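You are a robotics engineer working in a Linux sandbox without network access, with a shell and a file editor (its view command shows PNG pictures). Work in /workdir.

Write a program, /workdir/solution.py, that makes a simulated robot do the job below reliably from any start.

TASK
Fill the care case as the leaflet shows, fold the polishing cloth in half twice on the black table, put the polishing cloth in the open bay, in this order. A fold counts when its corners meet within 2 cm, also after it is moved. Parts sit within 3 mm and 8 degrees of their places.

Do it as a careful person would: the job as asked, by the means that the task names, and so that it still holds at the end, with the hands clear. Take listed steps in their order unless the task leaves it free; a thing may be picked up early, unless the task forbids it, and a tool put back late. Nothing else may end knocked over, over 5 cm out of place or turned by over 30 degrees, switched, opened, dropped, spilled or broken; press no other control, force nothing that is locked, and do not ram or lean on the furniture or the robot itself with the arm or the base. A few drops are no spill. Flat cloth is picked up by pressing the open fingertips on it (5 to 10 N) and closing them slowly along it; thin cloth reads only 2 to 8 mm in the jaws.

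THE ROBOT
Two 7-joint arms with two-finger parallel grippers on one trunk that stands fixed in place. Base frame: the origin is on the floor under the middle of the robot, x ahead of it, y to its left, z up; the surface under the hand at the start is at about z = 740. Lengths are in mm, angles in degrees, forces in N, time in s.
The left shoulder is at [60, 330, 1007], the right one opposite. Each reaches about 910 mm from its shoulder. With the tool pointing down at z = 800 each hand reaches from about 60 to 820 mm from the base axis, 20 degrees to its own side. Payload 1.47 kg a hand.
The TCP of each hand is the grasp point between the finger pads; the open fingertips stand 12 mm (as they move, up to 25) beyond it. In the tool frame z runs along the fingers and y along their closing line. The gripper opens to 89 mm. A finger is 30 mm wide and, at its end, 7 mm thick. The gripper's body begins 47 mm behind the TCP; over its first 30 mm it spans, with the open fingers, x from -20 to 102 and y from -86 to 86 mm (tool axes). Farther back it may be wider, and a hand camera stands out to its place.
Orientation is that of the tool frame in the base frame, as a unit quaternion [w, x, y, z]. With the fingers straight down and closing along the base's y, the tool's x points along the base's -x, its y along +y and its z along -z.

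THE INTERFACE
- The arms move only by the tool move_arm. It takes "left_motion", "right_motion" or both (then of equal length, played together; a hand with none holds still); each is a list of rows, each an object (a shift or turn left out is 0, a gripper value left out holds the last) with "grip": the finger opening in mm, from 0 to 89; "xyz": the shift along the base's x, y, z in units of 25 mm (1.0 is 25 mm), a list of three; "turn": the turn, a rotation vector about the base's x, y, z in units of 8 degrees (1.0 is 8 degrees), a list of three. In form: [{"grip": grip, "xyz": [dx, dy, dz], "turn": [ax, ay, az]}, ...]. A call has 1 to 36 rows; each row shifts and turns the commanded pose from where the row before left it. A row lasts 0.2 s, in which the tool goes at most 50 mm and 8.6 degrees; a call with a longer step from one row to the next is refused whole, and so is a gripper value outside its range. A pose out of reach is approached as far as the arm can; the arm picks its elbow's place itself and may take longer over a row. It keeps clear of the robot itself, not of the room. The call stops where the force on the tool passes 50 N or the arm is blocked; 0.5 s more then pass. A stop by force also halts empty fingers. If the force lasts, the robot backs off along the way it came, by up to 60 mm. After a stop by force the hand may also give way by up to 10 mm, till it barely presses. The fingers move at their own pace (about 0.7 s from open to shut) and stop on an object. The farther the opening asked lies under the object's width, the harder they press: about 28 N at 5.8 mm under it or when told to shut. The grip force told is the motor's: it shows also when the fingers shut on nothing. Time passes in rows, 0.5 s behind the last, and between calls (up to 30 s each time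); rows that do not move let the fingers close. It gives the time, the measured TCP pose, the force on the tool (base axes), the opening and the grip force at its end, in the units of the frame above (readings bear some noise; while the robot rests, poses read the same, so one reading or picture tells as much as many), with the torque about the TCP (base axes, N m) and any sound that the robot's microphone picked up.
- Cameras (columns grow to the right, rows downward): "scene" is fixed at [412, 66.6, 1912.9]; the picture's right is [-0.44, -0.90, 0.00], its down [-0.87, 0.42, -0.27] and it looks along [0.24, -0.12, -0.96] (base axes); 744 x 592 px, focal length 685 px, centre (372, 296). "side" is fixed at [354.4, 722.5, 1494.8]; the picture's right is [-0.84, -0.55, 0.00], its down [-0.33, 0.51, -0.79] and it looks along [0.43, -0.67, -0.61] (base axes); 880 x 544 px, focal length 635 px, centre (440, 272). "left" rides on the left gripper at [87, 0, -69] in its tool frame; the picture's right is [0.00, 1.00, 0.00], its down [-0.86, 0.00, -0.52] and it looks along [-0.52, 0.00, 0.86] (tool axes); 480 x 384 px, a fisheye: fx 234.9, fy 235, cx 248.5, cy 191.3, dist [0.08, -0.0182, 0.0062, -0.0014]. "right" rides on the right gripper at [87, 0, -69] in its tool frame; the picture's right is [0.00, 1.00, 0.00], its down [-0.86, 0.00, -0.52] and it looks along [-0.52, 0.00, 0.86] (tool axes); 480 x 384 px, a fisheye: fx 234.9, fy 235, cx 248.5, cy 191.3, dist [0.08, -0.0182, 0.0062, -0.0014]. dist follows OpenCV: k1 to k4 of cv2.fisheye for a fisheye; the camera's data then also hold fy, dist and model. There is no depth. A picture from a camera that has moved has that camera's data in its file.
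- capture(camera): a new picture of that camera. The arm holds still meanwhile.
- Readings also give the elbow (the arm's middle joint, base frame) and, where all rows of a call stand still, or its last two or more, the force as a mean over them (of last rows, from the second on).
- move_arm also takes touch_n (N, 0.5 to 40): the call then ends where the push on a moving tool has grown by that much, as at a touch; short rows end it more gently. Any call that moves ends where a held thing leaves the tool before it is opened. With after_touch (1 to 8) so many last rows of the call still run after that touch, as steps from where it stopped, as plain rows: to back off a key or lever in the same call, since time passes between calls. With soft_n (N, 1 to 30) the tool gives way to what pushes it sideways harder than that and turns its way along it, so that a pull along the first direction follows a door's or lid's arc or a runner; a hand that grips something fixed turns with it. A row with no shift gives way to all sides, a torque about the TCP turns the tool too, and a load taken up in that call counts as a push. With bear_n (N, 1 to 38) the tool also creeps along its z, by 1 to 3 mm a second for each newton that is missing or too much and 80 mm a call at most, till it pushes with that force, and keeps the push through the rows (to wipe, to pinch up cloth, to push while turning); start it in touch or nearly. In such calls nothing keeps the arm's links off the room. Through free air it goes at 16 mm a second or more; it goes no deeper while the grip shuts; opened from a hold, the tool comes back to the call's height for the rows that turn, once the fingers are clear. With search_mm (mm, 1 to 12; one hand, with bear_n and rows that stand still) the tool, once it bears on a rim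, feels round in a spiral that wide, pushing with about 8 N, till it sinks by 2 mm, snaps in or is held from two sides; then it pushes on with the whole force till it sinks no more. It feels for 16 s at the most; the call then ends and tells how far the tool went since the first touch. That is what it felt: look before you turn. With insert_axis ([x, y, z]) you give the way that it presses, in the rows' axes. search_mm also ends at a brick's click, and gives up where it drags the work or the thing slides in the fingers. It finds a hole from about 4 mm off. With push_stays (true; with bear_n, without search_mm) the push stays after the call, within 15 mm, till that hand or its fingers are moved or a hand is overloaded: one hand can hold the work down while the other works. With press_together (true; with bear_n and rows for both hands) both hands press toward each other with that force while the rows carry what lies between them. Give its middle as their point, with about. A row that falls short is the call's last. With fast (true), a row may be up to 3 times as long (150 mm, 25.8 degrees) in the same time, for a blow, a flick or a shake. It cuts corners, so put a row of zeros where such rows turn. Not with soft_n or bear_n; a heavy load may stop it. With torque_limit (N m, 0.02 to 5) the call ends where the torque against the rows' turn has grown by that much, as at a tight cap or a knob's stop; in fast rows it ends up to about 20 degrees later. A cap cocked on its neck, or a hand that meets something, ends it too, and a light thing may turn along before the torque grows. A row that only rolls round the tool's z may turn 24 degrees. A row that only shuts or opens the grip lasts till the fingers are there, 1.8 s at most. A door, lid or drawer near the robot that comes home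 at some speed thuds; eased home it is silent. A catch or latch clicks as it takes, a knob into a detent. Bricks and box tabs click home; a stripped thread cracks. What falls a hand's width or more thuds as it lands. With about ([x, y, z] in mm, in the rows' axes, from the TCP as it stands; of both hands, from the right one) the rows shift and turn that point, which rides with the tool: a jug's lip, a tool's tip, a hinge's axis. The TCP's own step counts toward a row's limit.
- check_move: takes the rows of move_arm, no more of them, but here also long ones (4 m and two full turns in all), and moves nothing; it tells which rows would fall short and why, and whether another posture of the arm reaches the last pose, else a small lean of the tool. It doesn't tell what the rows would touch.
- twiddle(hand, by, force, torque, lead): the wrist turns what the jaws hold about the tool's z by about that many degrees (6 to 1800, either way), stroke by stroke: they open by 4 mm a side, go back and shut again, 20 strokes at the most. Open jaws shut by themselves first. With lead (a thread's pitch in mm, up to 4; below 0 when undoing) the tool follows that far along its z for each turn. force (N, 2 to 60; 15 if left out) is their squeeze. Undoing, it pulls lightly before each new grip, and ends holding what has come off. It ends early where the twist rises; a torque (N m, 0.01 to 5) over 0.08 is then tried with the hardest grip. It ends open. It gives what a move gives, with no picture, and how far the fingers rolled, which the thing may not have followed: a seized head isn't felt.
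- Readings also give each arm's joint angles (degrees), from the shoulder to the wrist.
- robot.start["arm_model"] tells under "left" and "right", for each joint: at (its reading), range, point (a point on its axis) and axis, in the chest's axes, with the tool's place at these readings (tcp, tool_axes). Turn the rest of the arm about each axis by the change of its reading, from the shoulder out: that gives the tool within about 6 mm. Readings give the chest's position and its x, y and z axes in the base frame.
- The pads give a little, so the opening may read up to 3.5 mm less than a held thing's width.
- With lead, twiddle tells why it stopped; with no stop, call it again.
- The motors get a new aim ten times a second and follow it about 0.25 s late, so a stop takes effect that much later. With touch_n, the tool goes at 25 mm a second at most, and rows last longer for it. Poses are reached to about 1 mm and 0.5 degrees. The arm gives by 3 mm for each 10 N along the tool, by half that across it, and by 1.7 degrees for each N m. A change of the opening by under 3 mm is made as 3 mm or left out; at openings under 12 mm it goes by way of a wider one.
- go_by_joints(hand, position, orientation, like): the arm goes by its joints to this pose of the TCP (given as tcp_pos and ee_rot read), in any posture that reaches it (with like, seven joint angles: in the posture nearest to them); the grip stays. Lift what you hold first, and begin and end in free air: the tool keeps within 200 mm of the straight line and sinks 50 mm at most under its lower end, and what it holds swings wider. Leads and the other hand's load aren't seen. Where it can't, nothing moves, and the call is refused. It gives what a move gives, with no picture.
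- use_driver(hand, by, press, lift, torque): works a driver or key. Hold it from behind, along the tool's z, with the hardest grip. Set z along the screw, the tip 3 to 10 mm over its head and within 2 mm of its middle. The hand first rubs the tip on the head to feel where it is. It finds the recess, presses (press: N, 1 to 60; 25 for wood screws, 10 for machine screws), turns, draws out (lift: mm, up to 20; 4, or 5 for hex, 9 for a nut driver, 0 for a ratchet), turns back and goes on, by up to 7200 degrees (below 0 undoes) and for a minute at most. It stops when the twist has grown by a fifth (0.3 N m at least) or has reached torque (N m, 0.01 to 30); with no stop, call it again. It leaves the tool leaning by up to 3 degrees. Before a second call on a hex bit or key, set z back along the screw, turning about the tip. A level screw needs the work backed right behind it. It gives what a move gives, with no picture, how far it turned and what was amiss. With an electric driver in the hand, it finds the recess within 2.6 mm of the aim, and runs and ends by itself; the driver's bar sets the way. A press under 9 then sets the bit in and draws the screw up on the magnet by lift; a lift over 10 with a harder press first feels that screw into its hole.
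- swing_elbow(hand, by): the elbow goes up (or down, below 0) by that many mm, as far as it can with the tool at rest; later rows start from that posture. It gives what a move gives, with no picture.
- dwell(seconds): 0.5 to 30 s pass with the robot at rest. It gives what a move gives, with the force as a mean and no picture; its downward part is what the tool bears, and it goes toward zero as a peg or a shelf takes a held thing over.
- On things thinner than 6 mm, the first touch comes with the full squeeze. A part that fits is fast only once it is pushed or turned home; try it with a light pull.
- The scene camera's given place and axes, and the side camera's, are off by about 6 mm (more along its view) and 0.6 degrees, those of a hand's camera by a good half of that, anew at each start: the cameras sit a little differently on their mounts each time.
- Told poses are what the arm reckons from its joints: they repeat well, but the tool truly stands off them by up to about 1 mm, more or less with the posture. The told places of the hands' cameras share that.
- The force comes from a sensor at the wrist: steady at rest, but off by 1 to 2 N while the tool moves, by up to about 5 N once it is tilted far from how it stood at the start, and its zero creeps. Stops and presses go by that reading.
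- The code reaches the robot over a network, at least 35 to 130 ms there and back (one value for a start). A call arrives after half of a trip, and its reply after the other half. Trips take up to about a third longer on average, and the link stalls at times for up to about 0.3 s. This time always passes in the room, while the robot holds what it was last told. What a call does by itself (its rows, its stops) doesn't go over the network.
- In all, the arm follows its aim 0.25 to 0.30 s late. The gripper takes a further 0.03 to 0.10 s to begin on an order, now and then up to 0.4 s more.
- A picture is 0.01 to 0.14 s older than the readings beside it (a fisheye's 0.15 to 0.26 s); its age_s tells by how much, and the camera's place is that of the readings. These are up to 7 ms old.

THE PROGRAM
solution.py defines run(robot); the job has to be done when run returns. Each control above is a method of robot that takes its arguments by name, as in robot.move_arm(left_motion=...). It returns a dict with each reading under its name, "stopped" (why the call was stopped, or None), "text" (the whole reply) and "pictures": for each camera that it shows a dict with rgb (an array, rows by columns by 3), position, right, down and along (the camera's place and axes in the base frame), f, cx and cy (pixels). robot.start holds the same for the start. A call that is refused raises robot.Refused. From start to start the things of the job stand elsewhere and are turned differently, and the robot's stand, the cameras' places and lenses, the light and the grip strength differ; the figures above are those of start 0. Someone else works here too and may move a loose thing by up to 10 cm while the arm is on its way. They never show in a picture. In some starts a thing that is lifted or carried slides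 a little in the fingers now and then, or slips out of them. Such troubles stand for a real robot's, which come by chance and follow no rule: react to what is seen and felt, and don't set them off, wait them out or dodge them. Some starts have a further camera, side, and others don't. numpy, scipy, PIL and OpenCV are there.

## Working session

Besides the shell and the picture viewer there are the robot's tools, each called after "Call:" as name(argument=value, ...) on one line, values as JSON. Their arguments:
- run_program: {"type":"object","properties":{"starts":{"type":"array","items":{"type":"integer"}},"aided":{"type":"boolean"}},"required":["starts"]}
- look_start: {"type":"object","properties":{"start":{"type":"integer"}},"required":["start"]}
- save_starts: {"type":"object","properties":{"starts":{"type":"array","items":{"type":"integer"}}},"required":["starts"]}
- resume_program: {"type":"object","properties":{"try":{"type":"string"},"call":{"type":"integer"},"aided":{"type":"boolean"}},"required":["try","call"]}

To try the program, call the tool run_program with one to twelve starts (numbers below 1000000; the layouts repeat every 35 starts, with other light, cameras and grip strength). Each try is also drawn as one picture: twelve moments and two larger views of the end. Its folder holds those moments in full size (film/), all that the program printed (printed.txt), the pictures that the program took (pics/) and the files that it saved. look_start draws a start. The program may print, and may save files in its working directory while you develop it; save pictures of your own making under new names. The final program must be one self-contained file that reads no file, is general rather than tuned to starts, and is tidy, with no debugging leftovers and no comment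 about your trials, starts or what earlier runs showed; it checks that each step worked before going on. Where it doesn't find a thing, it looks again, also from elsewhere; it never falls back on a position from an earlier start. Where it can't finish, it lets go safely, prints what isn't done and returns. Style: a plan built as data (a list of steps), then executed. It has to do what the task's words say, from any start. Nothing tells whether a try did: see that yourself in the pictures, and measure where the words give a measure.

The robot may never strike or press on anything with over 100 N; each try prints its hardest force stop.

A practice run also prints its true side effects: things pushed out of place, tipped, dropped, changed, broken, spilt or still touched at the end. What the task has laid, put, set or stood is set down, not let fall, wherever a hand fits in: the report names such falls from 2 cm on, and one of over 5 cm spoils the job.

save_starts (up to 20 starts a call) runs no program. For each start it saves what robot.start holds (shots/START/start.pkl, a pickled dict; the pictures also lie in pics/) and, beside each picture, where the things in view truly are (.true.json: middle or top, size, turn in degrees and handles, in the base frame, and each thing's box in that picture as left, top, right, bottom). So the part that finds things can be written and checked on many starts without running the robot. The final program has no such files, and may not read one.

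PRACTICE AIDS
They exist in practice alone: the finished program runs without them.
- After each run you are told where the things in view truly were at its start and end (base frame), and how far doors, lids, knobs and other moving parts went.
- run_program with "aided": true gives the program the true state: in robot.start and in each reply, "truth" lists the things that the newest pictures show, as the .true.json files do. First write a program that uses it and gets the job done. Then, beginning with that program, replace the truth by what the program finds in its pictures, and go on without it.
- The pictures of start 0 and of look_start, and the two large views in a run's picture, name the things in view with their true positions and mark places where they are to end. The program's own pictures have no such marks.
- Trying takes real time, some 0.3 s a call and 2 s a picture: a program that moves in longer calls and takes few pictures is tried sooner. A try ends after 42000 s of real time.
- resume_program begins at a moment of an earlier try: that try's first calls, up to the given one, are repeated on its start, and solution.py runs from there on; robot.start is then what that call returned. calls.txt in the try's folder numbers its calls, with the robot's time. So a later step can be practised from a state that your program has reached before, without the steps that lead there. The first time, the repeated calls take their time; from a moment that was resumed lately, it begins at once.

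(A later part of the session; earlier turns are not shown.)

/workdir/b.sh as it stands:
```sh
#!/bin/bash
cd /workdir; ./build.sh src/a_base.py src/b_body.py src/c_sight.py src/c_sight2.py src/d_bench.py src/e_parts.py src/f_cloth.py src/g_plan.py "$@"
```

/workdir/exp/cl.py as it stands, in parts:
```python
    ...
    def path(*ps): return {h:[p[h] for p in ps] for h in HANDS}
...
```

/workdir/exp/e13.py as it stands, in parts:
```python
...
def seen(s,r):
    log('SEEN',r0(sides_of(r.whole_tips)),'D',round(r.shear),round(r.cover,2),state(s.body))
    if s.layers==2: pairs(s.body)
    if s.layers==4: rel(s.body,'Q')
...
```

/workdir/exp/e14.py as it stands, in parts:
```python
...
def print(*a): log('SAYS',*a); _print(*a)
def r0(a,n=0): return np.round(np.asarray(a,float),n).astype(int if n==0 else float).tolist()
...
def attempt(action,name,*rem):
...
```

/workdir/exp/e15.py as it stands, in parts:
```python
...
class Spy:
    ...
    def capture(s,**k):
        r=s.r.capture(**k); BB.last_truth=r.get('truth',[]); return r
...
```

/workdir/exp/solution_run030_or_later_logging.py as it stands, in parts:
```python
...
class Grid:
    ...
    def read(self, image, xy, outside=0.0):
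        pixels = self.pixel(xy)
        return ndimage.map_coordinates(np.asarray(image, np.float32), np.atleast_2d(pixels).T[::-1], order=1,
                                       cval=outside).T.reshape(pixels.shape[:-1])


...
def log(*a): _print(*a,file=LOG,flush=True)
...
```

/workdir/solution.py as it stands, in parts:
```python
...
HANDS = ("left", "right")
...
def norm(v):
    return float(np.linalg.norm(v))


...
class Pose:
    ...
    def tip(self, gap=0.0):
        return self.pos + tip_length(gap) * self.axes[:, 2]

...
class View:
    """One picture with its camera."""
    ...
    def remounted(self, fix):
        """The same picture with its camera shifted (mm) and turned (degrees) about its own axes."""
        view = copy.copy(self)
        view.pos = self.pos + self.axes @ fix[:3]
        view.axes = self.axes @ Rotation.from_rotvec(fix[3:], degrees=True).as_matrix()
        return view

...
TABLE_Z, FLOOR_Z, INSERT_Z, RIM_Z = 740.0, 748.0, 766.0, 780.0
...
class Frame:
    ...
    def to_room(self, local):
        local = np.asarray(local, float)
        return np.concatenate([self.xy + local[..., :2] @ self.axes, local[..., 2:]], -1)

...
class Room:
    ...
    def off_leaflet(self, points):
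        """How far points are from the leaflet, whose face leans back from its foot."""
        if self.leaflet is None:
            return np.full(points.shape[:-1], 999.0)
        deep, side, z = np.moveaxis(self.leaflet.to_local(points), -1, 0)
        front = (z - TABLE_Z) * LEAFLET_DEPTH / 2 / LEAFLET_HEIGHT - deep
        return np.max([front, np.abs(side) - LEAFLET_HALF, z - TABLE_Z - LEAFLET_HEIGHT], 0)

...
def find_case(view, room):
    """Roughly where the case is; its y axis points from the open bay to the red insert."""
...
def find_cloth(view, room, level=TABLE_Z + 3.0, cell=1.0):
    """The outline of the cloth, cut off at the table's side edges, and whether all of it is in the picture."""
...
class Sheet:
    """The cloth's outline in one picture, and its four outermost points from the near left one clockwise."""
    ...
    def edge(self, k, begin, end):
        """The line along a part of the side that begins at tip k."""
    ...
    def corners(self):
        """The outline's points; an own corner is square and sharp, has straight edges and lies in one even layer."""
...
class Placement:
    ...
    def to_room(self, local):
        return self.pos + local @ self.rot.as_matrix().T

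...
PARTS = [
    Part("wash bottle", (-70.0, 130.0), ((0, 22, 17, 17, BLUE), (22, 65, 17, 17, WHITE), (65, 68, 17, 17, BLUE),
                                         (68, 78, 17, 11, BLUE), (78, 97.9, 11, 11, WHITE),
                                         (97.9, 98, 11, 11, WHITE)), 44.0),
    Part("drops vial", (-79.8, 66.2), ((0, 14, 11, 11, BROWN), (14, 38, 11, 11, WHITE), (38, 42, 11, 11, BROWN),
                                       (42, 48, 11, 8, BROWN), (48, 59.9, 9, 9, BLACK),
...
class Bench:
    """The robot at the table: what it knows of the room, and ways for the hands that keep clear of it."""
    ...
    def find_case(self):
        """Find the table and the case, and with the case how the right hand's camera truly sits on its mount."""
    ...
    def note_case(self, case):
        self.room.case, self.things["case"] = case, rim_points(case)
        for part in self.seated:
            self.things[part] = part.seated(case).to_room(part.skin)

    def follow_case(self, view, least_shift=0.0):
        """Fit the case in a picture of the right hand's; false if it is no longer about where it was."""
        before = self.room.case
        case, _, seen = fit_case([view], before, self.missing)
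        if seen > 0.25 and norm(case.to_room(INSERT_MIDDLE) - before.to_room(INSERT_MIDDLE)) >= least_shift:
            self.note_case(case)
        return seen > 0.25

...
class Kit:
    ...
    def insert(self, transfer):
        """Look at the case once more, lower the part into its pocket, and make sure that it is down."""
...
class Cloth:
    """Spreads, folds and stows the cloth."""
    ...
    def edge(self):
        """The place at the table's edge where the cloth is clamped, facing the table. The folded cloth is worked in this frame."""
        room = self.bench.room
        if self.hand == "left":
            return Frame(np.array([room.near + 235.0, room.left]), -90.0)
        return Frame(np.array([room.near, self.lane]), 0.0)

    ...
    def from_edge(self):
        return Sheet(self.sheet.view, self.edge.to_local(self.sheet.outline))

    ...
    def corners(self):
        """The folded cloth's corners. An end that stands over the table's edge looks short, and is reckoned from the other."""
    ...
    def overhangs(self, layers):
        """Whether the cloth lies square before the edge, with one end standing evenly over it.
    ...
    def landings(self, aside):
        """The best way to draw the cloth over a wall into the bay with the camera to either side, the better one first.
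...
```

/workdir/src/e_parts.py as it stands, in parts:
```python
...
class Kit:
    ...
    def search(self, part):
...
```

```bash
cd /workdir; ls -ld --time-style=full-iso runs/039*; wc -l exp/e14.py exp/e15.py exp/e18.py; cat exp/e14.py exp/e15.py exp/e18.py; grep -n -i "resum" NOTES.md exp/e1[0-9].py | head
```

```text
drwxr-xr-x 4 agent agent 4096 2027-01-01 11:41:24.401026952 +0000 runs/039_start264
drwxr-xr-x 4 agent agent 4096 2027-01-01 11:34:53.473010464 +0000 runs/039_start265
  72 exp/e14.py
  19 exp/e15.py
  19 exp/e18.py
 110 total
# logging only; works without aid
import time, os, pickle, traceback
LOG=open('log.txt','w'); T0=time.time()
def log(*a): _print(*a,file=LOG,flush=True)
_print=print
def print(*a): log('SAYS',*a); _print(*a)
def r0(a,n=0): return np.round(np.asarray(a,float),n).astype(int if n==0 else float).tolist()
_Body=Body
class Body(_Body):
    k=0; truth=[]
    def send(s,rows,**kw):
        st=super().send(rows,**kw); n=s.now
        extra=[l for l in n['text'].split('\n') if not l.startswith(('left_','right_','time','chest')) and 'allow a turn' not in l]
        who=[f.name for f in traceback.extract_stack()[:-1] if f.name not in('move','set_grip','_play','<genexpr>','g','press','rub','carry_both')][-1]
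        log(f"  [{n['time']:.1f} r{time.time()-T0:.0f}] {who}",*[f"{h[0]} {r0(n[h+'_tcp_pos'],1)} y{s.measured(h).yaw:.0f} l{norm(s.measured(h).lean):.0f} F{n[h+'_force']} g{n[h+'_finger_gap']} J{r0(n[h+'_joint angles'])}".replace(', ',',') for h in rows],' '.join(extra)[:170])
        return st
    def look(s,camera,tag=''):
        r=s.robot.capture(camera=camera); s.k+=1
        p=r['pictures'][camera]
        tag=tag or [f.name for f in traceback.extract_stack()[:-1] if f.name not in('look_from','g')][-1]
        os.makedirs('obs',exist_ok=True)
        try:
            pickle.dump(dict(pic={k:v for k,v in p.items() if k!='rgb'},file=sorted(f for f in os.listdir('pics') if f.endswith(camera+'.png'))[-1],cam=camera,tag=tag,truth=r.get('truth',[]),now={k:v for k,v in s.now.items() if k not in('pictures','truth','text','arm_model')},mount=s.mount.get(camera),room=globals().get('CC') and CC.bench.room and dict(near=CC.bench.room.near,left=CC.bench.room.left,case=(CC.bench.room.case.xy,CC.bench.room.case.yaw))),open(f'obs/{s.k:03d}.pkl','wb'))
        except Exception as e: log('  LOGERR',repr(e))
        log(f'  pic {s.k} {camera} {tag}')
        v=View(p)
        return v.remounted(s.mount[camera]) if camera in HANDS else v
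def W(cls,name,after):
    f=getattr(cls,name)
    def g(s,*a,**k):
        r=f(s,*a,**k)
        try: after(s,r,*a)
        except Exception as e: log('  LOGERR',name,repr(e))
        return r
    g.__name__=name; setattr(cls,name,g)
def hs(g): return g and [f"{h[0]}:{r0(x.pose.tip()[:2])} c{x.cost}{'+' if x.way>0 else '-'} l{norm(x.pose.lean):.0f}" for h,x in g.holds.items()]+list(g.aside)
def pl(p): return f'{r0(p.pos,1)} tilt {p.tilt:.0f}'
W(Cloth,'choose_grasp',lambda s,r:log('CHOSE',hs(r)))
W(Cloth,'pinch',lambda s,r,p,*a:log('  PINCH',r0(a,1),[s.body.gap(h) for h in p]))
W(Cloth,'hang',lambda s,r,t:log('HANG',round(r),[s.body.gap(h) for h in HANDS]))
W(Cloth,'smooth',lambda s,r:log('SMOOTHED patience',s.patience))
W(Cloth,'fetch',lambda s,r:log('FETCH'))
W(Cloth,'rub',lambda s,r,g,st,f:f==3.0 and log('PULL',[r0(p.tip()[:2]-s.middle) for p in st[0][1].values()]))
W(Cloth,'clamp_lean',lambda s,r,g:log('LEAN',r,list(g)))
W(Cloth,'clamp',lambda s,r,c,*e:log('CLAMP',r,{h:(r0(v),s.body.gap(h)) for h,v in c[r[0]].items()}))
W(Cloth,'far_end',lambda s,r,*a:log('FAR',r0(r,1),r0(s.edge.to_local(s.body.aim[s.hand].tip()))))
W(Cloth,'landings',lambda s,r,*a:log('LANDINGS',[(a,r0(bearing(b)-s.bay.yaw),r0(c[-1].yaw),r0(c[-1].lean)) for a,b,c in r]))
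W(Cloth,'slide_to_edge',lambda s,r,*a:log('SLID',a))
W(Cloth,'survey',lambda s,r:log('SEEN',s.layers,r0(sides_of(r.tips)),'whole',r0(sides_of(r.whole_tips)),'D',round(r.shear),round(r.cover,2),'pic',s.body.k,f"t{s.body.now['time']:.0f} r{time.time()-T0:.0f}"))
W(Cloth,'halve',lambda s,r:log('OPEN SIDE',s.open_side))
W(Bench,'find_case',lambda s,r:log('CASE',r0(s.room.case.xy,1),r0(s.room.case.yaw,1),'near',round(s.room.near,1),'left',round(s.room.left,1)))
W(Kit,'measure',lambda s,r,h,p,*a:log('MEASURE',p.name,h,r,p in s.places and pl(s.places[p])))
W(Kit,'take',lambda s,r,t:log('TOOK',t.grip.part.name,t.hand,t.grip.pitch,t.into_case,s.body.gap(t.hand)))
W(Kit,'sink',lambda s,r,*a:log('SINK',round(r,1)))
W(Kit,'press_on',lambda s,r,spot,pose:log('PRESS',round(r,1),'lean',r0(norm(pose.lean))))
W(Kit,'shove',lambda s,r,h,p:log('SHOVE',h,p.name))
_attempt=attempt
def attempt(action,name,*rem):
    fn=getattr(getattr(action,'func',action),'__name__','')
    def a():
        try: return action()
        except Trouble: raise
        except Exception: log('BUG',traceback.format_exc()); raise
    r=_attempt(a,name,*rem)
    if fn in('advance','halve','quarter','stow','centre_in_bay','take_stock'): log('DID',name,f't{BB.now["time"]:.0f} r{time.time()-T0:.0f}')
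    if fn in('overhangs',) and r: log('OVERHANGS',r0(CC.corners),'edge',r0(CC.edge.xy,1))
    return r
_cinit=Cloth.__init__
def cinit(s,bench):
    global CC,BB
    _cinit(s,bench); CC=s; BB=bench.body
Cloth.__init__=cinit
N=int(os.getcwd().split('start')[1].split('_')[0])
_ov=Bench.overviews
def ov(s):
    for k,(c,v) in enumerate(_ov(s)):
        if k>={99:1,134:2,38:1,73:3}.get(N,0): log('OVERVIEW',k,c); yield c,v
Bench.overviews=ov
def tr(s):
    t={x['name']:x for x in s.body.last_truth}.get('polishing cloth')
    if t:
        c=np.array(t['own_corners']); return f"TRUE {r0([norm(a-b) for a,b in itertools.combinations(c,2)])} local {r0(s.edge.to_local(c)-[0,0,740])}"
class Spy:
    def __init__(s,r): s.r=r
    def __getattr__(s,k): return getattr(s.r,k)
    def capture(s,**k):
        r=s.r.capture(**k); BB.last_truth=r.get('truth',[]); return r
_run=run
def run(robot): _run(Spy(robot))
W(Cloth,'survey',lambda s,r:s.layers>1 and log('   ',tr(s)))
W(Cloth,'far_end',lambda s,r,*a:log('   ',tr(s)))
# experiment: layout 3 with the first overhang 3 mm larger on odd starts; wall-time cap
def biased(name):
    f=getattr(Cloth,name)
    def g(s,layers):
        b=3.0*(N%35==3 and N%2==1 and layers==2 and s.overhang==OVERHANG)
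        s.overhang+=b
        try: return f(s,layers)
        finally: s.overhang-=b
    g.__name__=name; setattr(Cloth,name,g)
biased('overhangs'); biased('slide_to_edge')
class Cap(BaseException): pass
_att2=attempt
def attempt(action,name,*rem):
    if time.time()-T0>4000: raise Cap()
    return _att2(action,name,*rem)
_run3=run
def run(robot):
    try: _run3(robot)
    except Cap: print('CAP')
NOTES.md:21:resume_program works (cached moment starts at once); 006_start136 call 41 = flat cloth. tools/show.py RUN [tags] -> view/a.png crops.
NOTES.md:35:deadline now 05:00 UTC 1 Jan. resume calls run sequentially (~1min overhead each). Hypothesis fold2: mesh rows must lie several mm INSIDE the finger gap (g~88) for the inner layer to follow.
```

```bash
cd /workdir; cat src/d_bench.py; grep -n "BAY_\|RIM_Z =\|FLOOR_Z =\|CLEAR_Z =\|CLOTH =" src/a_base.py src/c_sight*.py | head
```

```text
# ---------------------------------------------------------------- the work place

INSERT_MIDDLE = np.array([0.0, 100.0, INSERT_Z])
CLEAR_Z = 865.0


def rim_points(case):
    """Points along the upper edges of the case's walls and of the divider."""
    edges = [np.linspace([-CASE_HALF[0], y], [CASE_HALF[0], y], 50) for y in DIVIDER_Y + np.array([-0.5, 0.5]) * CASE_WALL]
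    for half in (CASE_HALF, CASE_HALF - CASE_WALL):
        corners = half * [[1, 1], [-1, 1], [-1, -1], [1, -1], [1, 1]]
        edges += [np.linspace(a, b, 70) for a, b in itertools.pairwise(corners)]
    return case.to_room(at(np.concatenate(edges), RIM_Z))


def heap_points(outline):
    """Points over a heap of cloth with this outline, which rises toward its middle."""
    if outline is None:
        return np.zeros((0, 3))
    grid = Grid(box_around(outline)[0].xy, 320.0, 10.0)
    inside = cv2.fillPoly(np.zeros(grid.shape, np.uint8), [np.round(grid.pixel(outline)).astype(np.int32)], 1)
    depth = cv2.distanceTransform(inside, cv2.DIST_L2, 3) * grid.cell
    return at(grid.xy, TABLE_Z + np.minimum(1.3 * depth, 58.0))[inside > 0]


class Bench:
    """The robot at the table: what it knows of the room, and ways for the hands that keep clear of it."""

    def __init__(self, robot):
        self.body = Body(robot)
        self.room = None
        self.things = {}
        self.seated = []
        self.scene_error = np.zeros(3)

    @property
    def missing(self):
        return [part for part in PARTS if part not in self.seated]

    def overlook(self):
        self.body.park()
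        view = self.body.look("scene")
        view.pos -= self.scene_error
        return view

    def overviews(self):
        """Pictures of the whole table, each with its camera: the scene camera's, then the hands' from high above."""
        body = self.body
        yield "scene", self.overlook()
        for hand, ahead in (("right", 630.0), ("right", 520.0), ("left", 580.0)):
            body.park([OTHER[hand]])
            yield hand, body.look_from(hand, body.viewpoint(hand, [ahead, -60.0, TABLE_Z], 700.0, 0.0))

    def find_case(self):
        """Find the table and the case, and with the case how the right hand's camera truly sits on its mount."""
        body, leaflet = self.body, None
        for camera, view in self.overviews():
            room = find_room(view)
            if room is None:
                continue
            room.leaflet = leaflet = room.leaflet or leaflet
            rough = find_case(view, room)
            if rough is not None:
                break
        else:
            raise Trouble("no camera shows the table with the case")
        body.park(["left"])
        body.mount["right"] = np.zeros(6)
        target = rough.to_room(INSERT_MIDDLE)
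        views = [body.look_from("right", body.viewpoint("right", target, 270.0))]
        near = slide_to_insert(views[0], rough)
        target = near.to_room(INSERT_MIDDLE)
        for turn, distance in ((100.0, 240.0), (0.0, 215.0), (-100.0, 240.0)):
            views.append(body.look_from("right", body.viewpoint("right", target, distance,
                                                                body.outward("right", target) + turn)))
        case, mount, seen = fit_case(views, near, self.missing, calibrate=True)
        if seen < 0.35:
            raise Trouble("the case's edges do not fit its pictures")
        shift = case.xy - rough.xy
        room.near, room.left, room.right = room.near + shift[0], room.left + shift[1], room.right + shift[1]
        room.leaflet = room.leaflet and Frame(room.leaflet.xy + shift, room.leaflet.yaw)
        if camera == "scene":
            self.scene_error -= at(shift, 0.0)
        body.mount["right"], self.room = mount, room
        self.note_case(case)

    def note_case(self, case):
        self.room.case, self.things["case"] = case, rim_points(case)
        for part in self.seated:
            self.things[part] = part.seated(case).to_room(part.skin)

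    def follow_case(self, view, least_shift=0.0):
        """Fit the case in a picture of the right hand's; false if it is no longer about where it was."""
        before = self.room.case
        case, _, seen = fit_case([view], before, self.missing)
        if seen > 0.25 and norm(case.to_room(INSERT_MIDDLE) - before.to_room(INSERT_MIDDLE)) >= least_shift:
            self.note_case(case)
        return seen > 0.25

    def check_case(self):
        """Look at the case with the empty right hand, as it slides easily."""
        pose = self.body.viewpoint("right", self.room.case.to_room(INSERT_MIDDLE), 240.0)
        self.fly("right", pose, OPEN, rest=1)
        if not self.follow_case(self.body.look("right")):
            self.find_case()

    def clearance(self, pose, gap, but=()):
        """How near a hand at this pose comes to the leaflet or to any thing on the table."""
        points = np.concatenate([p for name, p in self.things.items() if name not in but])
        return min(hand_clearance(pose, gap, points), self.room.off_leaflet(hand_points(pose, gap)).min() - 15.0)

    def stances(self, hand, tip, yaws, gap, most_lean=30):
        """The poses that set both fingertips down about a place, the least awkward first.

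        The hand leans only about its closing line, so that both fingers stay equally low.
        """
        out = self.body.outward(hand, tip)
        choices = sorted((rank * 4.0 + abs(lean) + abs(wrap(yaw - out)) / 40.0, out + wrap(yaw - out), lean)
                         for rank, yaw in yaws for lean in range(-most_lean, most_lean + 1, 3))
        for _, yaw, lean in choices:
            pose = Pose.by_tip(tip, yaw, lean * heading(yaw), gap).raised(15.0 * np.sin(np.radians(abs(lean))))
            if (self.body.reaches(hand, pose) and self.body.spans(hand, pose.raised(25.0))
                    and self.clearance(pose, gap) > 3.0):
                yield pose

    def is_clear(self, way, gap):
        return all(self.clearance(a.toward(b, share), gap) > 8.0 for a, b in itertools.pairwise(way)
                   for share in np.linspace(0.05, 0.95, 16))

    def fly(self, hand, pose, gap, rest=0):
        """Take an empty hand to a pose above the things; by way of a safe height unless it is close by."""
        body = self.body
        here = body.aim[hand]
        way = [pose]
        if norm(here.pos[:2] - pose.pos[:2]) > 60.0 or not self.is_clear([here, pose], OPEN):
            start, end = (body.lifted(hand, p, max(CLEAR_Z - p.tip()[2], 0.0)) for p in (here, pose))
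            ways = [[start, start.toward(end, 0.5).shifted([-bow, 0.0, 0.0]), end] for bow in (0.0, 70.0, 140.0)]
            way = next((w for w in ways if self.is_clear(w, OPEN)), ways[0]) + way
        body.move({hand: way}, grip=gap, rest=rest)

    def approach(self, poses, gap, height=CLEAR_Z):
        """Bring the hands over these poses at a safe height, then straight down to just above them."""
        body = self.body
        body.rise(poses, height)
        body.move({h: [body.lifted(h, p, height - p.tip()[2]), p.raised(25.0)] for h, p in poses.items()}, grip=gap)
        body.move({h: p.raised(4.0) for h, p in poses.items()}, speed=80.0)
        for hand, pose in poses.items():
            body.trim(hand, pose.raised(4.0), 1.5)
src/c_sight.py:5:TABLE_Z, FLOOR_Z, INSERT_Z, RIM_Z = 740.0, 748.0, 766.0, 780.0
src/c_sight.py:6:CASE_HALF, BAY_HALF = np.array([108.0, 166.0]), np.array([100.0, 97.0])
src/c_sight.py:7:CASE_WALL, DIVIDER_Y, BAY_Y, POCKET_PLAY = 8.0, 40.0, -61.0, 0.6
src/c_sight.py:8:CLOTH = np.array([294.5, 315.0])
```

```bash
cd /workdir; python - <<'E'
import glob,re
for f in sorted(glob.glob('runs/0[23]*/log.txt')):
    L=open(f).read().split('\n')
    idx=[i for i,l in enumerate(L) if l.startswith('LANDINGS')]
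    if not idx or f<'runs/026': continue
    i=idx[-1]
    before=[l for l in L[:i] if 'TRUE' in l][-1:]; oh=[l for l in L[:i] if l.startswith('OVERHANGS')][-1:]
    cl=[l for l in L[i:] if l.startswith('CLAMP')][:1]; seen=[l for l in L[i:] if l.startswith('SEEN')][:1]; after=[l for l in L[i:] if 'TRUE' in l][:1]
    m=lambda t: max(eval(re.search(r'TRUE (\[.*?\])',t[0]).group(1))) if t else None
    print(f[5:-8],m(before),'->',m(after),cl and cl[0][6:].replace("'",""),L[i][9:].replace(' ',''),seen and seen[0].split('whole')[0][7:].replace(' ','')+seen[0].split('D')[1].split('pic')[0], oh and oh[0][10:].split(' edge')[0].replace(' ',''))
E
```

```text
026_start205 None -> None (0, 32) {right: ([-38, 90], 4.3)} [(90.0,-180,111,[19,7]),(-90.0,-180,-69,[19,7])] [145,158,161,138] -6 0.27  [[-20,72],[135,74],[138,-73],[-24,-73]]near341.2
026_start206 None -> None (0, 32) {right: ([44, 90], 4.3)} [(90.0,0,63,[18,-9]),(-90.0,0,-117,[18,-9])] [201,178,140,183] 17 0.3  [[-20,79],[125,81],[126,-77],[-22,-77]]near391.2
026_start207 None -> None (0, 32) {right: ([49, 90], 5.1)} [(90.0,-180,137,[14,15]),(-90.0,-180,-43,[14,15])] [170,129,158,133] -2 0.26  [[-17,84],[132,76],[114,-83],[-21,-74]]near390.3
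026_start208 None -> None (0, 32) {right: ([49, -90], 4.8)} [(-90.0,0,-85,[20,2]),(90.0,0,95,[20,2])] [201,185,139,183] 10 0.3  [[-18,84],[127,79],[127,-77],[-20,-75]]near341.7
026_start209 None -> None (0, 32) {right: ([44, 90], 4.4)} [(90.0,0,56,[16,-11]),(-90.0,0,-124,[16,-11])] [173,176,155,114] 29 0.27  [[-20,79],[126,81],[126,-78],[-21,-78]]near441.0
026_start211 None -> None (0, 32) {right: ([43, 90], 4.4)} [(90.0,0,18,[6,-19]),(-90.0,-180,18,[-6,19])] [158,154,171,150] 12 0.29  [[-19,78],[126,81],[127,-78],[-20,-78]]near389.9
026_start212 None -> None (0, 32) {right: ([44, 90], 5.3)} [(90.0,-270,110,[14,5]),(-90.0,-270,-70,[14,5])] [150,171,144,145] 1 0.27  [[-18,79],[130,81],[128,-78],[-22,-77]]near442.9
026_start213 None -> None (0, 32) {right: ([128, 90], 8.4)} [(90.0,180,88,[20,-1]),(-90.0,180,-92,[20,-1])] [207,187,135,189] 7 0.3  [[-17,88],[131,77],[117,-81],[-22,-72]]near291.5
026_start214 None -> None (0, 32) {right: ([44, -90], 4.4)} [(-90.0,-180,-36,[12,16]),(90.0,0,-36,[-12,-16])] [161,142,158,153] -7 0.27  [[-19,79],[125,83],[128,-77],[-20,-78]]near291.6
026_start215 None -> None (0, 32) {right: ([45, 90], 5.2)} [(90.0,0,47,[15,-14]),(-90.0,0,-133,[15,-14])] [165,179,147,155] -14 0.29  [[-19,80],[131,78],[128,-78],[-20,-77]]near290.8
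026_start216 None -> None (0, 32) {right: ([44, -90], 4.3)} [(-90.0,0,-73,[19,6]),(90.0,0,107,[19,6])] [147,169,147,160] -10 0.27  [[-21,79],[128,82],[127,-79],[-22,-77]]near339.7
028_start217 None -> None (0, 32) {right: ([-38, -90], 4.8)} [(-90.0,0,-83,[20,2]),(90.0,0,97,[20,2])] [150,173,149,159] 11 0.28  [[-20,77],[125,83],[128,-80],[-27,-73]]near391.1
028_start218 None -> None (0, 32) {right: ([55, -90], 4.4)} [(-90.0,-180,-71,[19,6]),(90.0,-180,109,[19,6])] [146,172,144,142] 6 0.26  [[-21,83],[130,79],[126,-78],[-25,-76]]near391.2
028_start220 None -> None (0, 32) {right: ([-4, 90], 7.1)} [(90.0,-180,129,[16,13]),(-90.0,-180,-51,[16,13])] [159,152,166,151] 2 0.29  [[-20,75],[139,76],[144,-71],[-21,-74]]near441.5
028_start221 None -> None (0, 32) {right: ([44, -90], 4.6)} [(-90.0,-180,-41,[13,15]),(90.0,0,-41,[-13,-15])] [167,147,163,150] 4 0.27  [[-18,79],[128,82],[128,-75],[-18,-78]]near290.2
028_start223 None -> None (0, 32) {right: ([47, -90], 4.8)} [(-90.0,0,-49,[15,13]),(90.0,0,131,[15,13])] [151,165,146,143] 9 0.26  [[-21,82],[132,78],[125,-80],[-24,-76]]near341.2
028_start224 None -> None (0, 32) {right: ([44, 90], 4.5)} [(90.0,180,17,[6,-19]),(-90.0,0,17,[-6,19])] [153,182,157,148] 32 0.27  [[-18,79],[128,81],[128,-77],[-21,-77]]near341.5
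028_start225 None -> None (0, 32) {right: ([-42, 90], 4.3)} [(90.0,180,4,[1,-20]),(-90.0,0,4,[-1,20])] [160,151,166,146] -1 0.27  [[-21,77],[123,82],[129,-75],[-20,-77]]near440.4
028_start226 None -> None (0, 32) {right: ([44, -90], 4.7)} [(-90.0,0,-11,[4,20]),(90.0,180,-11,[-4,-20])] [173,154,179,176] -26 0.31  [[-19,79],[131,83],[130,-76],[-23,-82]]near341.1
028_start227 None -> None (0, 32) {right: ([71, 90], 4.2)} [(90.0,0,111,[19,7]),(-90.0,0,-69,[19,7])] [201,183,142,186] 6 0.3  [[-21,77],[124,81],[126,-79],[-22,-74]]near391.8
028_start248 None -> None (0, 32) {right: ([127, 90], 3.2)} [(90.0,180,88,[20,-1]),(-90.0,180,-92,[20,-1])] [209,173,140,184] 5 0.27  [[-20,86],[147,76],[132,-81],[-17,-73]]near290.5
030_start228 None -> None (0, 32) {right: ([40, 90], 4.4)} [(90.0,180,36,[12,-16]),(-90.0,0,36,[-12,16])] [147,157,159,157] 4 0.28  [[-20,75],[135,76],[137,-71],[-20,-72]]near341.1
030_start229 None -> None (0, 32) {right: ([40, -90], 4.4)} [(-90.0,180,-92,[20,-1]),(90.0,180,88,[20,-1])] [143,167,145,153] 0 0.27  [[-20,75],[124,85],[131,-78],[-22,-74]]near392.0
030_start230 None -> None (0, 32) {right: ([43, 90], 4.3)} [(90.0,0,97,[20,2]),(-90.0,0,-83,[20,2])] [198,180,149,188] -2 0.31  [[-18,78],[128,82],[127,-76],[-19,-77]]near290.7
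030_start231 None -> None (0, 32) {right: ([44, -90], 4.4)} [(-90.0,-180,-37,[12,16]),(90.0,90,53,[12,-9])] [165,137,155,144] -6 0.26  [[-20,79],[126,79],[126,-78],[-23,-78]]near342.0
030_start232 None -> None (0, 32) {right: ([44, 90], 4.4)} [(90.0,0,23,[8,-18]),(-90.0,-180,23,[-8,18])] [154,149,174,144] -1 0.27  [[-20,79],[125,80],[127,-78],[-21,-79]]near292.6
030_start233 None -> None (0, 32) {right: ([45, 90], 4.3)} [(90.0,0,46,[14,-14]),(-90.0,0,-134,[14,-14])] [190,181,149,187] -3 0.31  [[-19,80],[130,80],[126,-78],[-21,-76]]near390.8
030_start234 None -> None (0, 32) {right: ([-40, -90], 4.7)} [(-90.0,-180,-85,[20,2]),(90.0,-180,95,[20,2])] [159,155,151,161] -10 0.28  [[-18,77],[137,78],[140,-68],[-19,-75]]near290.9
030_start236 None -> None (0, 32) {right: ([41, -90], 4.5)} [(-90.0,0,-27,[9,18]),(90.0,180,-27,[-9,-18])] [167,143,157,150] -2 0.27  [[-21,76],[124,83],[133,-76],[-20,-81]]near390.7
030_start238 None -> None (0, 32) {right: ([39, 90], 4.7)} [(90.0,180,11,[4,-20]),(-90.0,0,11,[-4,20])] [150,162,156,158] 6 0.28  [[-20,74],[138,76],[138,-72],[-21,-75]]near341.0
030_start283 None -> None (0, 32) {right: ([122, 90], 2.8)} [(90.0,180,88,[20,-1]),(-90.0,180,-92,[20,-1])] [166,177,142,146] -18 0.26  [[-18,82],[137,80],[131,-77],[-18,-71]]near291.4
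033_start108 20 -> 20 (0, 32) {right: ([46, 90], 5.1)} [(90.0,180,88,[20,-1]),(-90.0,180,-92,[20,-1])] [148,166,146,149] 5 0.26  [[-29,81],[118,82],[124,-75],[-28,-83]]
033_start134 16 -> 22 (0, 32) {left: ([44, 90], 7.3)} [(90.0,0,-193,[-1,-21]),(270.0,0,-13,[-1,-21])] [157,149,149,146] -15 0.25  [[-16,79],[130,83],[126,-76],[-20,-74]]
033_start143 18 -> 19 (0, 32) {right: ([49, 90], 4.4)} [(90.0,180,88,[20,-1]),(-90.0,180,-92,[20,-1])] [150,165,148,149] 3 0.26  [[-18,84],[129,80],[130,-76],[-19,-80]]
033_start169 18 -> 28 (0, 32) {left: ([44, 90], 4.3)} [(90.0,0,-193,[-1,-21]),(270.0,0,-13,[-1,-21])] [160,147,109,154] -48 0.23  [[-17,79],[127,79],[122,-81],[-20,-71]]
033_start204 25 -> 20 (0, 32) {left: ([-36, 90], 8.6)} [(90.0,180,-13,[-5,-19]),(270.0,180,-193,[-5,-19])] [145,139,153,159] 1 0.26  [[-16,74],[135,73],[136,-73],[-20,-71]]
033_start239 20 -> 23 (0, 32) {left: ([42, 90], 4.8)} [(90.0,0,-193,[-1,-21]),(270.0,0,-13,[-1,-21])] [156,146,156,144] -10 0.26  [[-19,77],[127,81],[126,-76],[-21,-76]]
033_start274 16 -> 30 (0, 32) {left: ([45, 90], 7.3)} [(90.0,0,-193,[-1,-20]),(270.0,0,-13,[-1,-20])] [163,148,143,150] 13 0.26  [[-20,80],[124,84],[126,-74],[-19,-78]]
033_start38 17 -> 20 (0, 32) {right: ([45, 90], 4.1)} [(90.0,180,88,[20,-1]),(-90.0,180,-92,[20,-1])] [150,163,160,94] 38 0.23  [[-18,80],[124,85],[135,-71],[-19,-83]]
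033_start64 11 -> 11 (0, 32) {left: ([-37, 90], 7.6)} [(90.0,180,-14,[-5,-19]),(270.0,180,-194,[-5,-19])] [144,156,155,158] 3 0.26  [[-17,75],[136,72],[136,-75],[-21,-72]]
033_start73 16 -> 19 (0, 32) {right: ([51, 90], 4.4)} [(90.0,180,88,[20,-1]),(-90.0,180,-92,[20,-1])] [150,162,143,157] 4 0.27  [[-17,86],[130,82],[129,-76],[-22,-80]]
035_start309 24 -> 25 (0, 32) {left: ([-42, 90], 6.8)} [(90.0,180,-13,[-5,-19]),(270.0,180,-193,[-5,-19])] [137,144,152,159] 8 0.25  [[-20,77],[133,75],[138,-72],[-23,-77]]
035_start318 6 -> 7 (0, 32) {right: ([45, 90], 4.8)} [(90.0,180,88,[20,-1]),(-90.0,180,-92,[20,-1])] [143,164,143,160] 0 0.27  [[-19,80],[128,82],[125,-75],[-22,-81]]
035_start344 25 -> 20 (0, 32) {left: ([-44, 90], 6.9)} [(90.0,180,-13,[-4,-19]),(270.0,180,-193,[-4,-19])] [69,152,117,148] 40 0.19  [[-19,82],[125,77],[124,-80],[-22,-79]]
035_start353 38 -> 59 (0, 32) {right: ([48, 90], 3.6)} [(90.0,180,88,[20,-1]),(-90.0,180,-92,[20,-1])] [158,165,161,91] 56 0.25  [[-30,83],[132,76],[123,-80],[-28,-74]]
035_start379 21 -> 16 (0, 32) {left: ([-43, 90], 6.3)} [(90.0,180,-14,[-5,-19]),(270.0,180,-194,[-5,-19])] [167,71,152,150] 30 0.21  [[-18,81],[125,79],[125,-79],[-21,-78]]
035_start388 14 -> 15 (0, 32) {right: ([45, 90], 4.7)} [(90.0,180,88,[20,-1]),(-90.0,180,-92,[20,-1])] [148,166,147,152] -3 0.27  [[-20,80],[127,83],[127,-74],[-21,-77]]
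035_start414 30 -> 26 (0, 32) {left: ([-41, 90], 8.0)} [(90.0,180,-14,[-5,-19]),(270.0,180,-194,[-5,-19])] [104,152,152,165] 36 0.24  [[-15,71],[134,80],[142,-68],[-22,-76]]
035_start423 13 -> 14 (0, 32) {right: ([47, 90], 5.0)} [(90.0,180,88,[20,-1]),(-90.0,180,-92,[20,-1])] [147,149,135,144] 12 0.24  [[-18,82],[129,79],[127,-76],[-19,-74]]
035_start449 15 -> 19 (0, 32) {left: ([-44, 90], 4.4)} [(90.0,180,-13,[-5,-19]),(270.0,180,-193,[-5,-19])] [153,140,92,145] -6 0.21  [[-18,80],[127,79],[127,-78],[-20,-79]]
035_start458 14 -> 11 (0, 32) {right: ([46, -90], 5.2)} [(-90.0,180,-92,[20,-1]),(90.0,180,88,[20,-1])] [149,156,142,150] 14 0.25  [[-17,81],[126,81],[128,-75],[-18,-76]]
035_start484 19 -> 16 (0, 32) {left: ([-47, 90], 5.5)} [(90.0,180,-13,[-5,-19]),(270.0,180,-193,[-5,-19])] [94,150,127,147] 36 0.22  [[-22,80],[127,80],[125,-75],[-21,-82]]
035_start493 19 -> 20 (0, 32) {right: ([-43, 90], 4.6)} [(90.0,180,88,[20,-1]),(-90.0,180,-92,[20,-1])] [138,161,156,141] -11 0.26  [[-18,77],[127,86],[135,-72],[-20,-78]]
037_start287 25 -> 26 (0, 32) {right: ([46, 90], 3.6)} [(90.0,0,96,[20,2]),(-90.0,0,-84,[20,2])] [151,168,97,155] 21 0.24  [[-18,81],[132,80],[131,-79],[-19,-77]]
037_start289 33 -> 35 (0, 32) {right: ([-46, -90], 5.5)} [(-90.0,-180,-88,[20,1]),(90.0,-180,92,[20,1])] [151,162,141,154] -17 0.27  [[-20,82],[130,81],[126,-77],[-23,-81]]
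037_start294 10 -> 9 (0, 32) {right: ([44, 90], 4.4)} [(90.0,180,17,[6,-19]),(-90.0,0,17,[-6,19])] [159,148,163,145] -4 0.27  [[-19,79],[126,81],[129,-78],[-22,-76]]
037_start296 12 -> 14 (0, 32) {right: ([51, -90], 5.2)} [(-90.0,0,-11,[4,20]),(90.0,180,-11,[-4,-20])] [160,146,164,144] 5 0.27  [[-11,86],[134,77],[126,-80],[-28,-79]]
037_start298 27 -> 23 (0, 32) {right: ([41, 90], 8.4)} [(90.0,180,35,[11,-16]),(-90.0,0,35,[-11,16])] [141,159,152,142] -8 0.25  [[-20,76],[139,75],[138,-71],[-19,-68]]
037_start519 22 -> 25 (0, 32) {left: ([-40, 90], 4.4)} [(90.0,180,-13,[-5,-19]),(270.0,180,-193,[-5,-19])] [151,137,116,149] -5 0.22  [[-19,81],[127,79],[126,-80],[-23,-75]]
037_start528 14 -> 12 (0, 32) {right: ([45, 90], 4.4)} [(90.0,180,88,[20,-1]),(-90.0,180,-92,[20,-1])] [144,166,145,158] -6 0.27  [[-18,80],[131,81],[129,-77],[-19,-75]]
037_start563 29 -> 34 (0, 32) {right: ([42, 90], 4.3)} [(90.0,180,88,[20,-1]),(-90.0,180,-92,[20,-1])] [163,161,121,162] 25 0.26  [[-31,77],[125,78],[123,-79],[-29,-76]]
037_start598 14 -> 11 (0, 32) {right: ([44, 90], 4.3)} [(90.0,180,88,[20,-1]),(-90.0,180,-92,[20,-1])] [142,162,146,158] -6 0.27  [[-20,79],[128,80],[127,-78],[-21,-78]]
038_start295 19 -> 10 (0, 32) {right: ([-39, 90], 4.9)} [(90.0,180,4,[1,-20]),(-90.0,0,4,[-1,20])] [139,149,150,158] 3 0.26  [[-20,74],[137,76],[139,-72],[-18,-74]]
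038_start330 8 -> 9 (0, 32) {right: ([38, 90], 4.8)} [(90.0,180,4,[1,-20]),(-90.0,0,4,[-1,20])] [154,157,152,155] -3 0.27  [[-20,73],[140,75],[139,-72],[-22,-73]]
038_start563 16 -> 12 (0, 32) {right: ([41, 90], 4.3)} [(90.0,180,88,[20,-1]),(-90.0,180,-92,[20,-1])] [159,149,154,152] -3 0.27  [[-19,76],[136,78],[137,-69],[-21,-71]]
038_start703 22 -> 19 (0, 32) {right: ([50, 90], 6.9)} [(90.0,180,88,[20,-1]),(-90.0,180,-92,[20,-1])] [150,165,144,155] 3 0.27  [[-18,85],[129,81],[127,-76],[-21,-78]]
038_start738 18 -> 18 (0, 32) {right: ([46, 90], 4.8)} [(90.0,180,88,[20,-1]),(-90.0,180,-92,[20,-1])] [153,165,148,154] -9 0.27  [[-19,81],[132,81],[127,-77],[-21,-76]]
038_start773 27 -> 25 (0, 32) {right: ([-43, 90], 4.9)} [(90.0,180,88,[20,-1]),(-90.0,180,-92,[20,-1])] [143,157,150,145] -19 0.25  [[-19,78],[124,85],[131,-72],[-20,-78]]
038_start808 12 -> 12 (0, 32) {right: ([47, 90], 8.4)} [(90.0,180,88,[20,-1]),(-90.0,180,-92,[20,-1])] [146,160,129,155] -1 0.26  [[-19,82],[129,80],[125,-78],[-20,-73]]
038_start843 17 -> 15 (0, 32) {right: ([48, 90], 5.3)} [(90.0,180,88,[20,-1]),(-90.0,180,-92,[20,-1])] [151,163,141,151] 6 0.26  [[-18,83],[131,81],[128,-77],[-20,-79]]
038_start983 18 -> 21 (0, 32) {right: ([49, 90], 4.4)} [(90.0,180,88,[20,-1]),(-90.0,180,-92,[20,-1])] [150,167,142,150] 8 0.26  [[-17,84],[131,83],[131,-75],[-17,-76]]
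```

```bash
cd /workdir; ls runs/039_start265/pics/*.png | head -9; cat runs/039_start265/pics/414_right.json; cat > exp/e19.py <<'E'
# experiment: rebuild the state before the stow of 039_start265 from its pictures, then stow with pictures between the moves
import json, glob
SRC='/workdir/runs/039_start265/pics/'
def load(f):
    d=json.load(open(f[:-4]+'.json')); d['rgb']=cv2.imread(f)[:,:,::-1].copy(); return d
def rebuild(robot):
    bench=Bench(robot); body=bench.body
    files=[f for f in sorted(glob.glob(SRC+'*.png')) if not os.path.basename(f).startswith('000')]
    def look(camera,tag=''):
        f=files.pop(0); assert f.endswith(camera+'.png'),f
        v=View(load(f)); return v.remounted(body.mount[camera]) if camera in HANDS else v
    body.look=look; body.move=lambda *a,**k:None; body.park=lambda *a,**k:None
    bench.find_case(); bench.seated=list(PARTS); bench.note_case(bench.room.case)
    cloth=Cloth(bench); cloth.faces_edge=True
    for n in (398,405,414):
        v=View(load(SRC+f'{n}_right.png')).remounted(body.mount['right'])
        cloth.seen=Sheet(v,find_cloth(v,bench.room,TABLE_Z+6.4)[0]); cloth.layers=4; cloth.slides=int(n>400)
        log(n,cloth.overhangs(4),r0(cloth.corners,1),bench.room.near,r0(cloth.from_edge.vertices,1))
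    bench.follow_case(View(load(SRC+'416_right.png')).remounted(body.mount['right']))
    del body.look,body.move,body.park
    bench.check_case=lambda:None
    return bench,cloth
def run(robot):
    bench,cloth=rebuild(robot); body=bench.body
    def peek(tag):
        for cam in ('scene','right'):
            r=robot.capture(camera=cam)
            t={x['name']:x for x in r.get('truth',[])}.get('polishing cloth')
            if t: log('   PEEK',tag,cam,r0([norm(a-b) for a,b in itertools.combinations(np.array(t['own_corners']),2)]),r0(t['own_corners']),r0(t.get('middle',0)))
        return t
    t=peek('start')
    cloth.open_side=1.0 if not t or np.mean(t['own_corners'],0)[1]<cloth.edge.to_room(cloth.corners.mean(0))[1] else -1.0
    send=body.send
    def spy(rows,**k):
        r=send(rows,**k); peek(f"{body.now['time']:.1f}"); return r
    body.send=spy
    attempt(cloth.stow,'stow')
    del body.send
    attempt(cloth.lies_in_bay,'look'); peek('end')
E
./b.sh exp/e14.py exp/e19.py; mkdir -p /tmp/x_start265 && cd /tmp/x_start265 && python - <<'E'
import sys,pickle,glob; sys.path.insert(0,'/workdir')
import solution as S
class R: start=pickle.load(open(glob.glob('/workdir/shots/*/start.pkl')[0],'rb'))
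b,c=S.rebuild(R())
for side in (1,-1):
    co=c.corners; y=co[3,1]+35 if side>0 else co[0,1]-35
    L=c.landings(y-co[[0,3],1].mean())
    for s,w,p in L: print(side,s,w,[(S.r0(q.tip()),S.r0(q.lean),round(q.yaw),round(b.room.off_leaflet(q.tip()-[0,0,150.])[()] if 0 else 0)) for q in p])
print(b.room.leaflet)
E
cat log.txt
```

```text
runs/039_start265/pics/000_left.png
runs/039_start265/pics/000_right.png
runs/039_start265/pics/000_scene.png
runs/039_start265/pics/000_side.png
runs/039_start265/pics/003_scene.png
runs/039_start265/pics/005_right.png
runs/039_start265/pics/008_right.png
runs/039_start265/pics/010_right.png
runs/039_start265/pics/013_right.png
{"position": [338.7, 0.4, 1045.4], "right": [0.7578, -0.6526, 0.002], "down": [-0.6281, -0.7284, 0.2736], "along": [-0.177, -0.2085, -0.9619], "f": 234.9, "cx": 248.5, "cy": 191.3, "fy": 235.0, "dist": [0.08, -0.0182, 0.0062, -0.0014], "model": "fisheye", "age_s": 0.197}1 -90.0 [-0.99480507 -0.10179818] [([805, -304, 940], [20, 2], -84, 0), ([795, -305, 880], [20, 2], -84, 0), ([756, -309, 815], [20, 2], -84, 0), ([711, -313, 775], [20, 2], -84, 0), ([666, -318, 762], [20, 2], -84, 0), ([606, -324, 761], [20, 2], -84, 0)]
1 90.0 [-0.99480507 -0.10179818] [([805, -304, 940], [20, 2], 96, 0), ([795, -305, 880], [20, 2], 96, 0), ([756, -309, 815], [20, 2], 96, 0), ([711, -313, 775], [20, 2], 96, 0), ([666, -318, 762], [20, 2], 96, 0), ([606, -324, 761], [20, 2], 96, 0)]
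-1 90.0 [-0.99480507 -0.10179818] [([796, -216, 940], [20, 2], 96, 0), ([786, -217, 880], [20, 2], 96, 0), ([747, -221, 815], [20, 2], 96, 0), ([702, -226, 775], [20, 2], 96, 0), ([657, -231, 762], [20, 2], 96, 0), ([597, -237, 761], [20, 2], 96, 0)]
-1 -90.0 [-0.99480507 -0.10179818] [([796, -216, 940], [20, 2], -84, 0), ([786, -217, 880], [20, 2], -84, 0), ([747, -221, 815], [20, 2], -84, 0), ([702, -226, 775], [20, 2], -84, 0), ([657, -231, 762], [20, 2], -84, 0), ([597, -237, 761], [20, 2], -84, 0)]
Frame(xy=array([805.42986822, -73.24178749]), yaw=0.0)
CASE [651.1, -336.9] -174.0 near 289.4 left 574.8
398 False [[110.3, 79.9], [253.9, 82.6], [258.4, -77.7], [113.3, -76.4]] 290.2942728979285 [[110.3, 79.9], [253.9, 82.6], [258.4, -77.7], [113.3, -76.4]]
405 False [[35.7, 79.5], [180.8, 85.2], [189.3, -71.6], [45.0, -78.6]] 289.3411822302039 [[35.7, 79.5], [180.8, 85.2], [189.3, -71.6], [45.0, -78.6]]
414 True [[-22.6, 81.6], [122.5, 79.0], [123.9, -77.4], [-23.2, -76.4]] 291.9285092336829 [[-18.2, 81.5], [122.5, 79.0], [123.9, -77.4], [-23.2, -76.4]]
LANDINGS [(-90.0, 0, -84, [20, 2]), (90.0, 0, 96, [20, 2])]
LANDINGS [(90.0, 0, 96, [20, 2]), (-90.0, 0, -84, [20, 2])]
```

Call:
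resume_program(try="039_start265", call=368, aided=true)

```text
start 265: the program ran to its end; ended at 792 s after 46 calls; force stops 0; side effects: none; picture: runs/040_start265/film.png
truly, at the start (base frame, mm): care case middle [650.0, -338.0, 760.0], turned -173.0 degrees; groove wash bottle middle [592.0, -18.0, 789.0], turned 163.0 degrees; stylus drops vial middle [431.0, 368.0, 770.0], turned -36.0 degrees; bubble level middle [527.0, 204.0, 756.0], turned 123.0 degrees; singles adapter middle [721.0, 350.0, 759.0], turned -40.0 degrees; tip putty pot middle [377.0, 149.0, 760.0], turned -67.0 degrees; groove brush middle [675.0, 214.0, 759.0], turned 168.0 degrees; polishing cloth middle [497.0, -10.0, 759.0], its own corners [[472.0, 114.0, 741.0], [488.0, 13.0, 741.0], [593.0, -124.0, 741.0], [415.0, -30.0, 741.0]], 26% lying open; black table top [650.0, -70.0, 740.0], turned -90.0 degrees; open bay top [643.0, -277.0, 748.0], turned -173.0 degrees; care kit leaflet middle [894.0, -70.0, 873.0], turned -90.0 degrees
truly, at the end (base frame, mm): care case middle [650.0, -338.0, 760.0], turned -173.0 degrees; groove wash bottle middle [734.0, -459.0, 797.0], turned 124.0 degrees; stylus drops vial middle [737.0, -394.0, 778.0], turned -101.0 degrees; bubble level middle [666.0, -467.0, 764.0], turned 10.0 degrees; singles adapter middle [596.0, -474.0, 767.0], turned -99.0 degrees; tip putty pot middle [581.0, -413.0, 768.0], turned -133.0 degrees; groove brush middle [658.0, -404.0, 767.0], turned -173.0 degrees; polishing cloth middle [659.0, -229.0, 766.0], its own corners [[735.0, -349.0, 751.0], [591.0, -225.0, 752.0], [617.0, -275.0, 749.0], [748.0, -329.0, 761.0]], 28% lying open; black table top [650.0, -70.0, 740.0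], turned -90.0 degrees; open bay top [643.0, -277.0, 748.0], turned -173.0 degrees; care kit leaflet middle [894.0, -70.0, 873.0], turned -90.0 degrees
```

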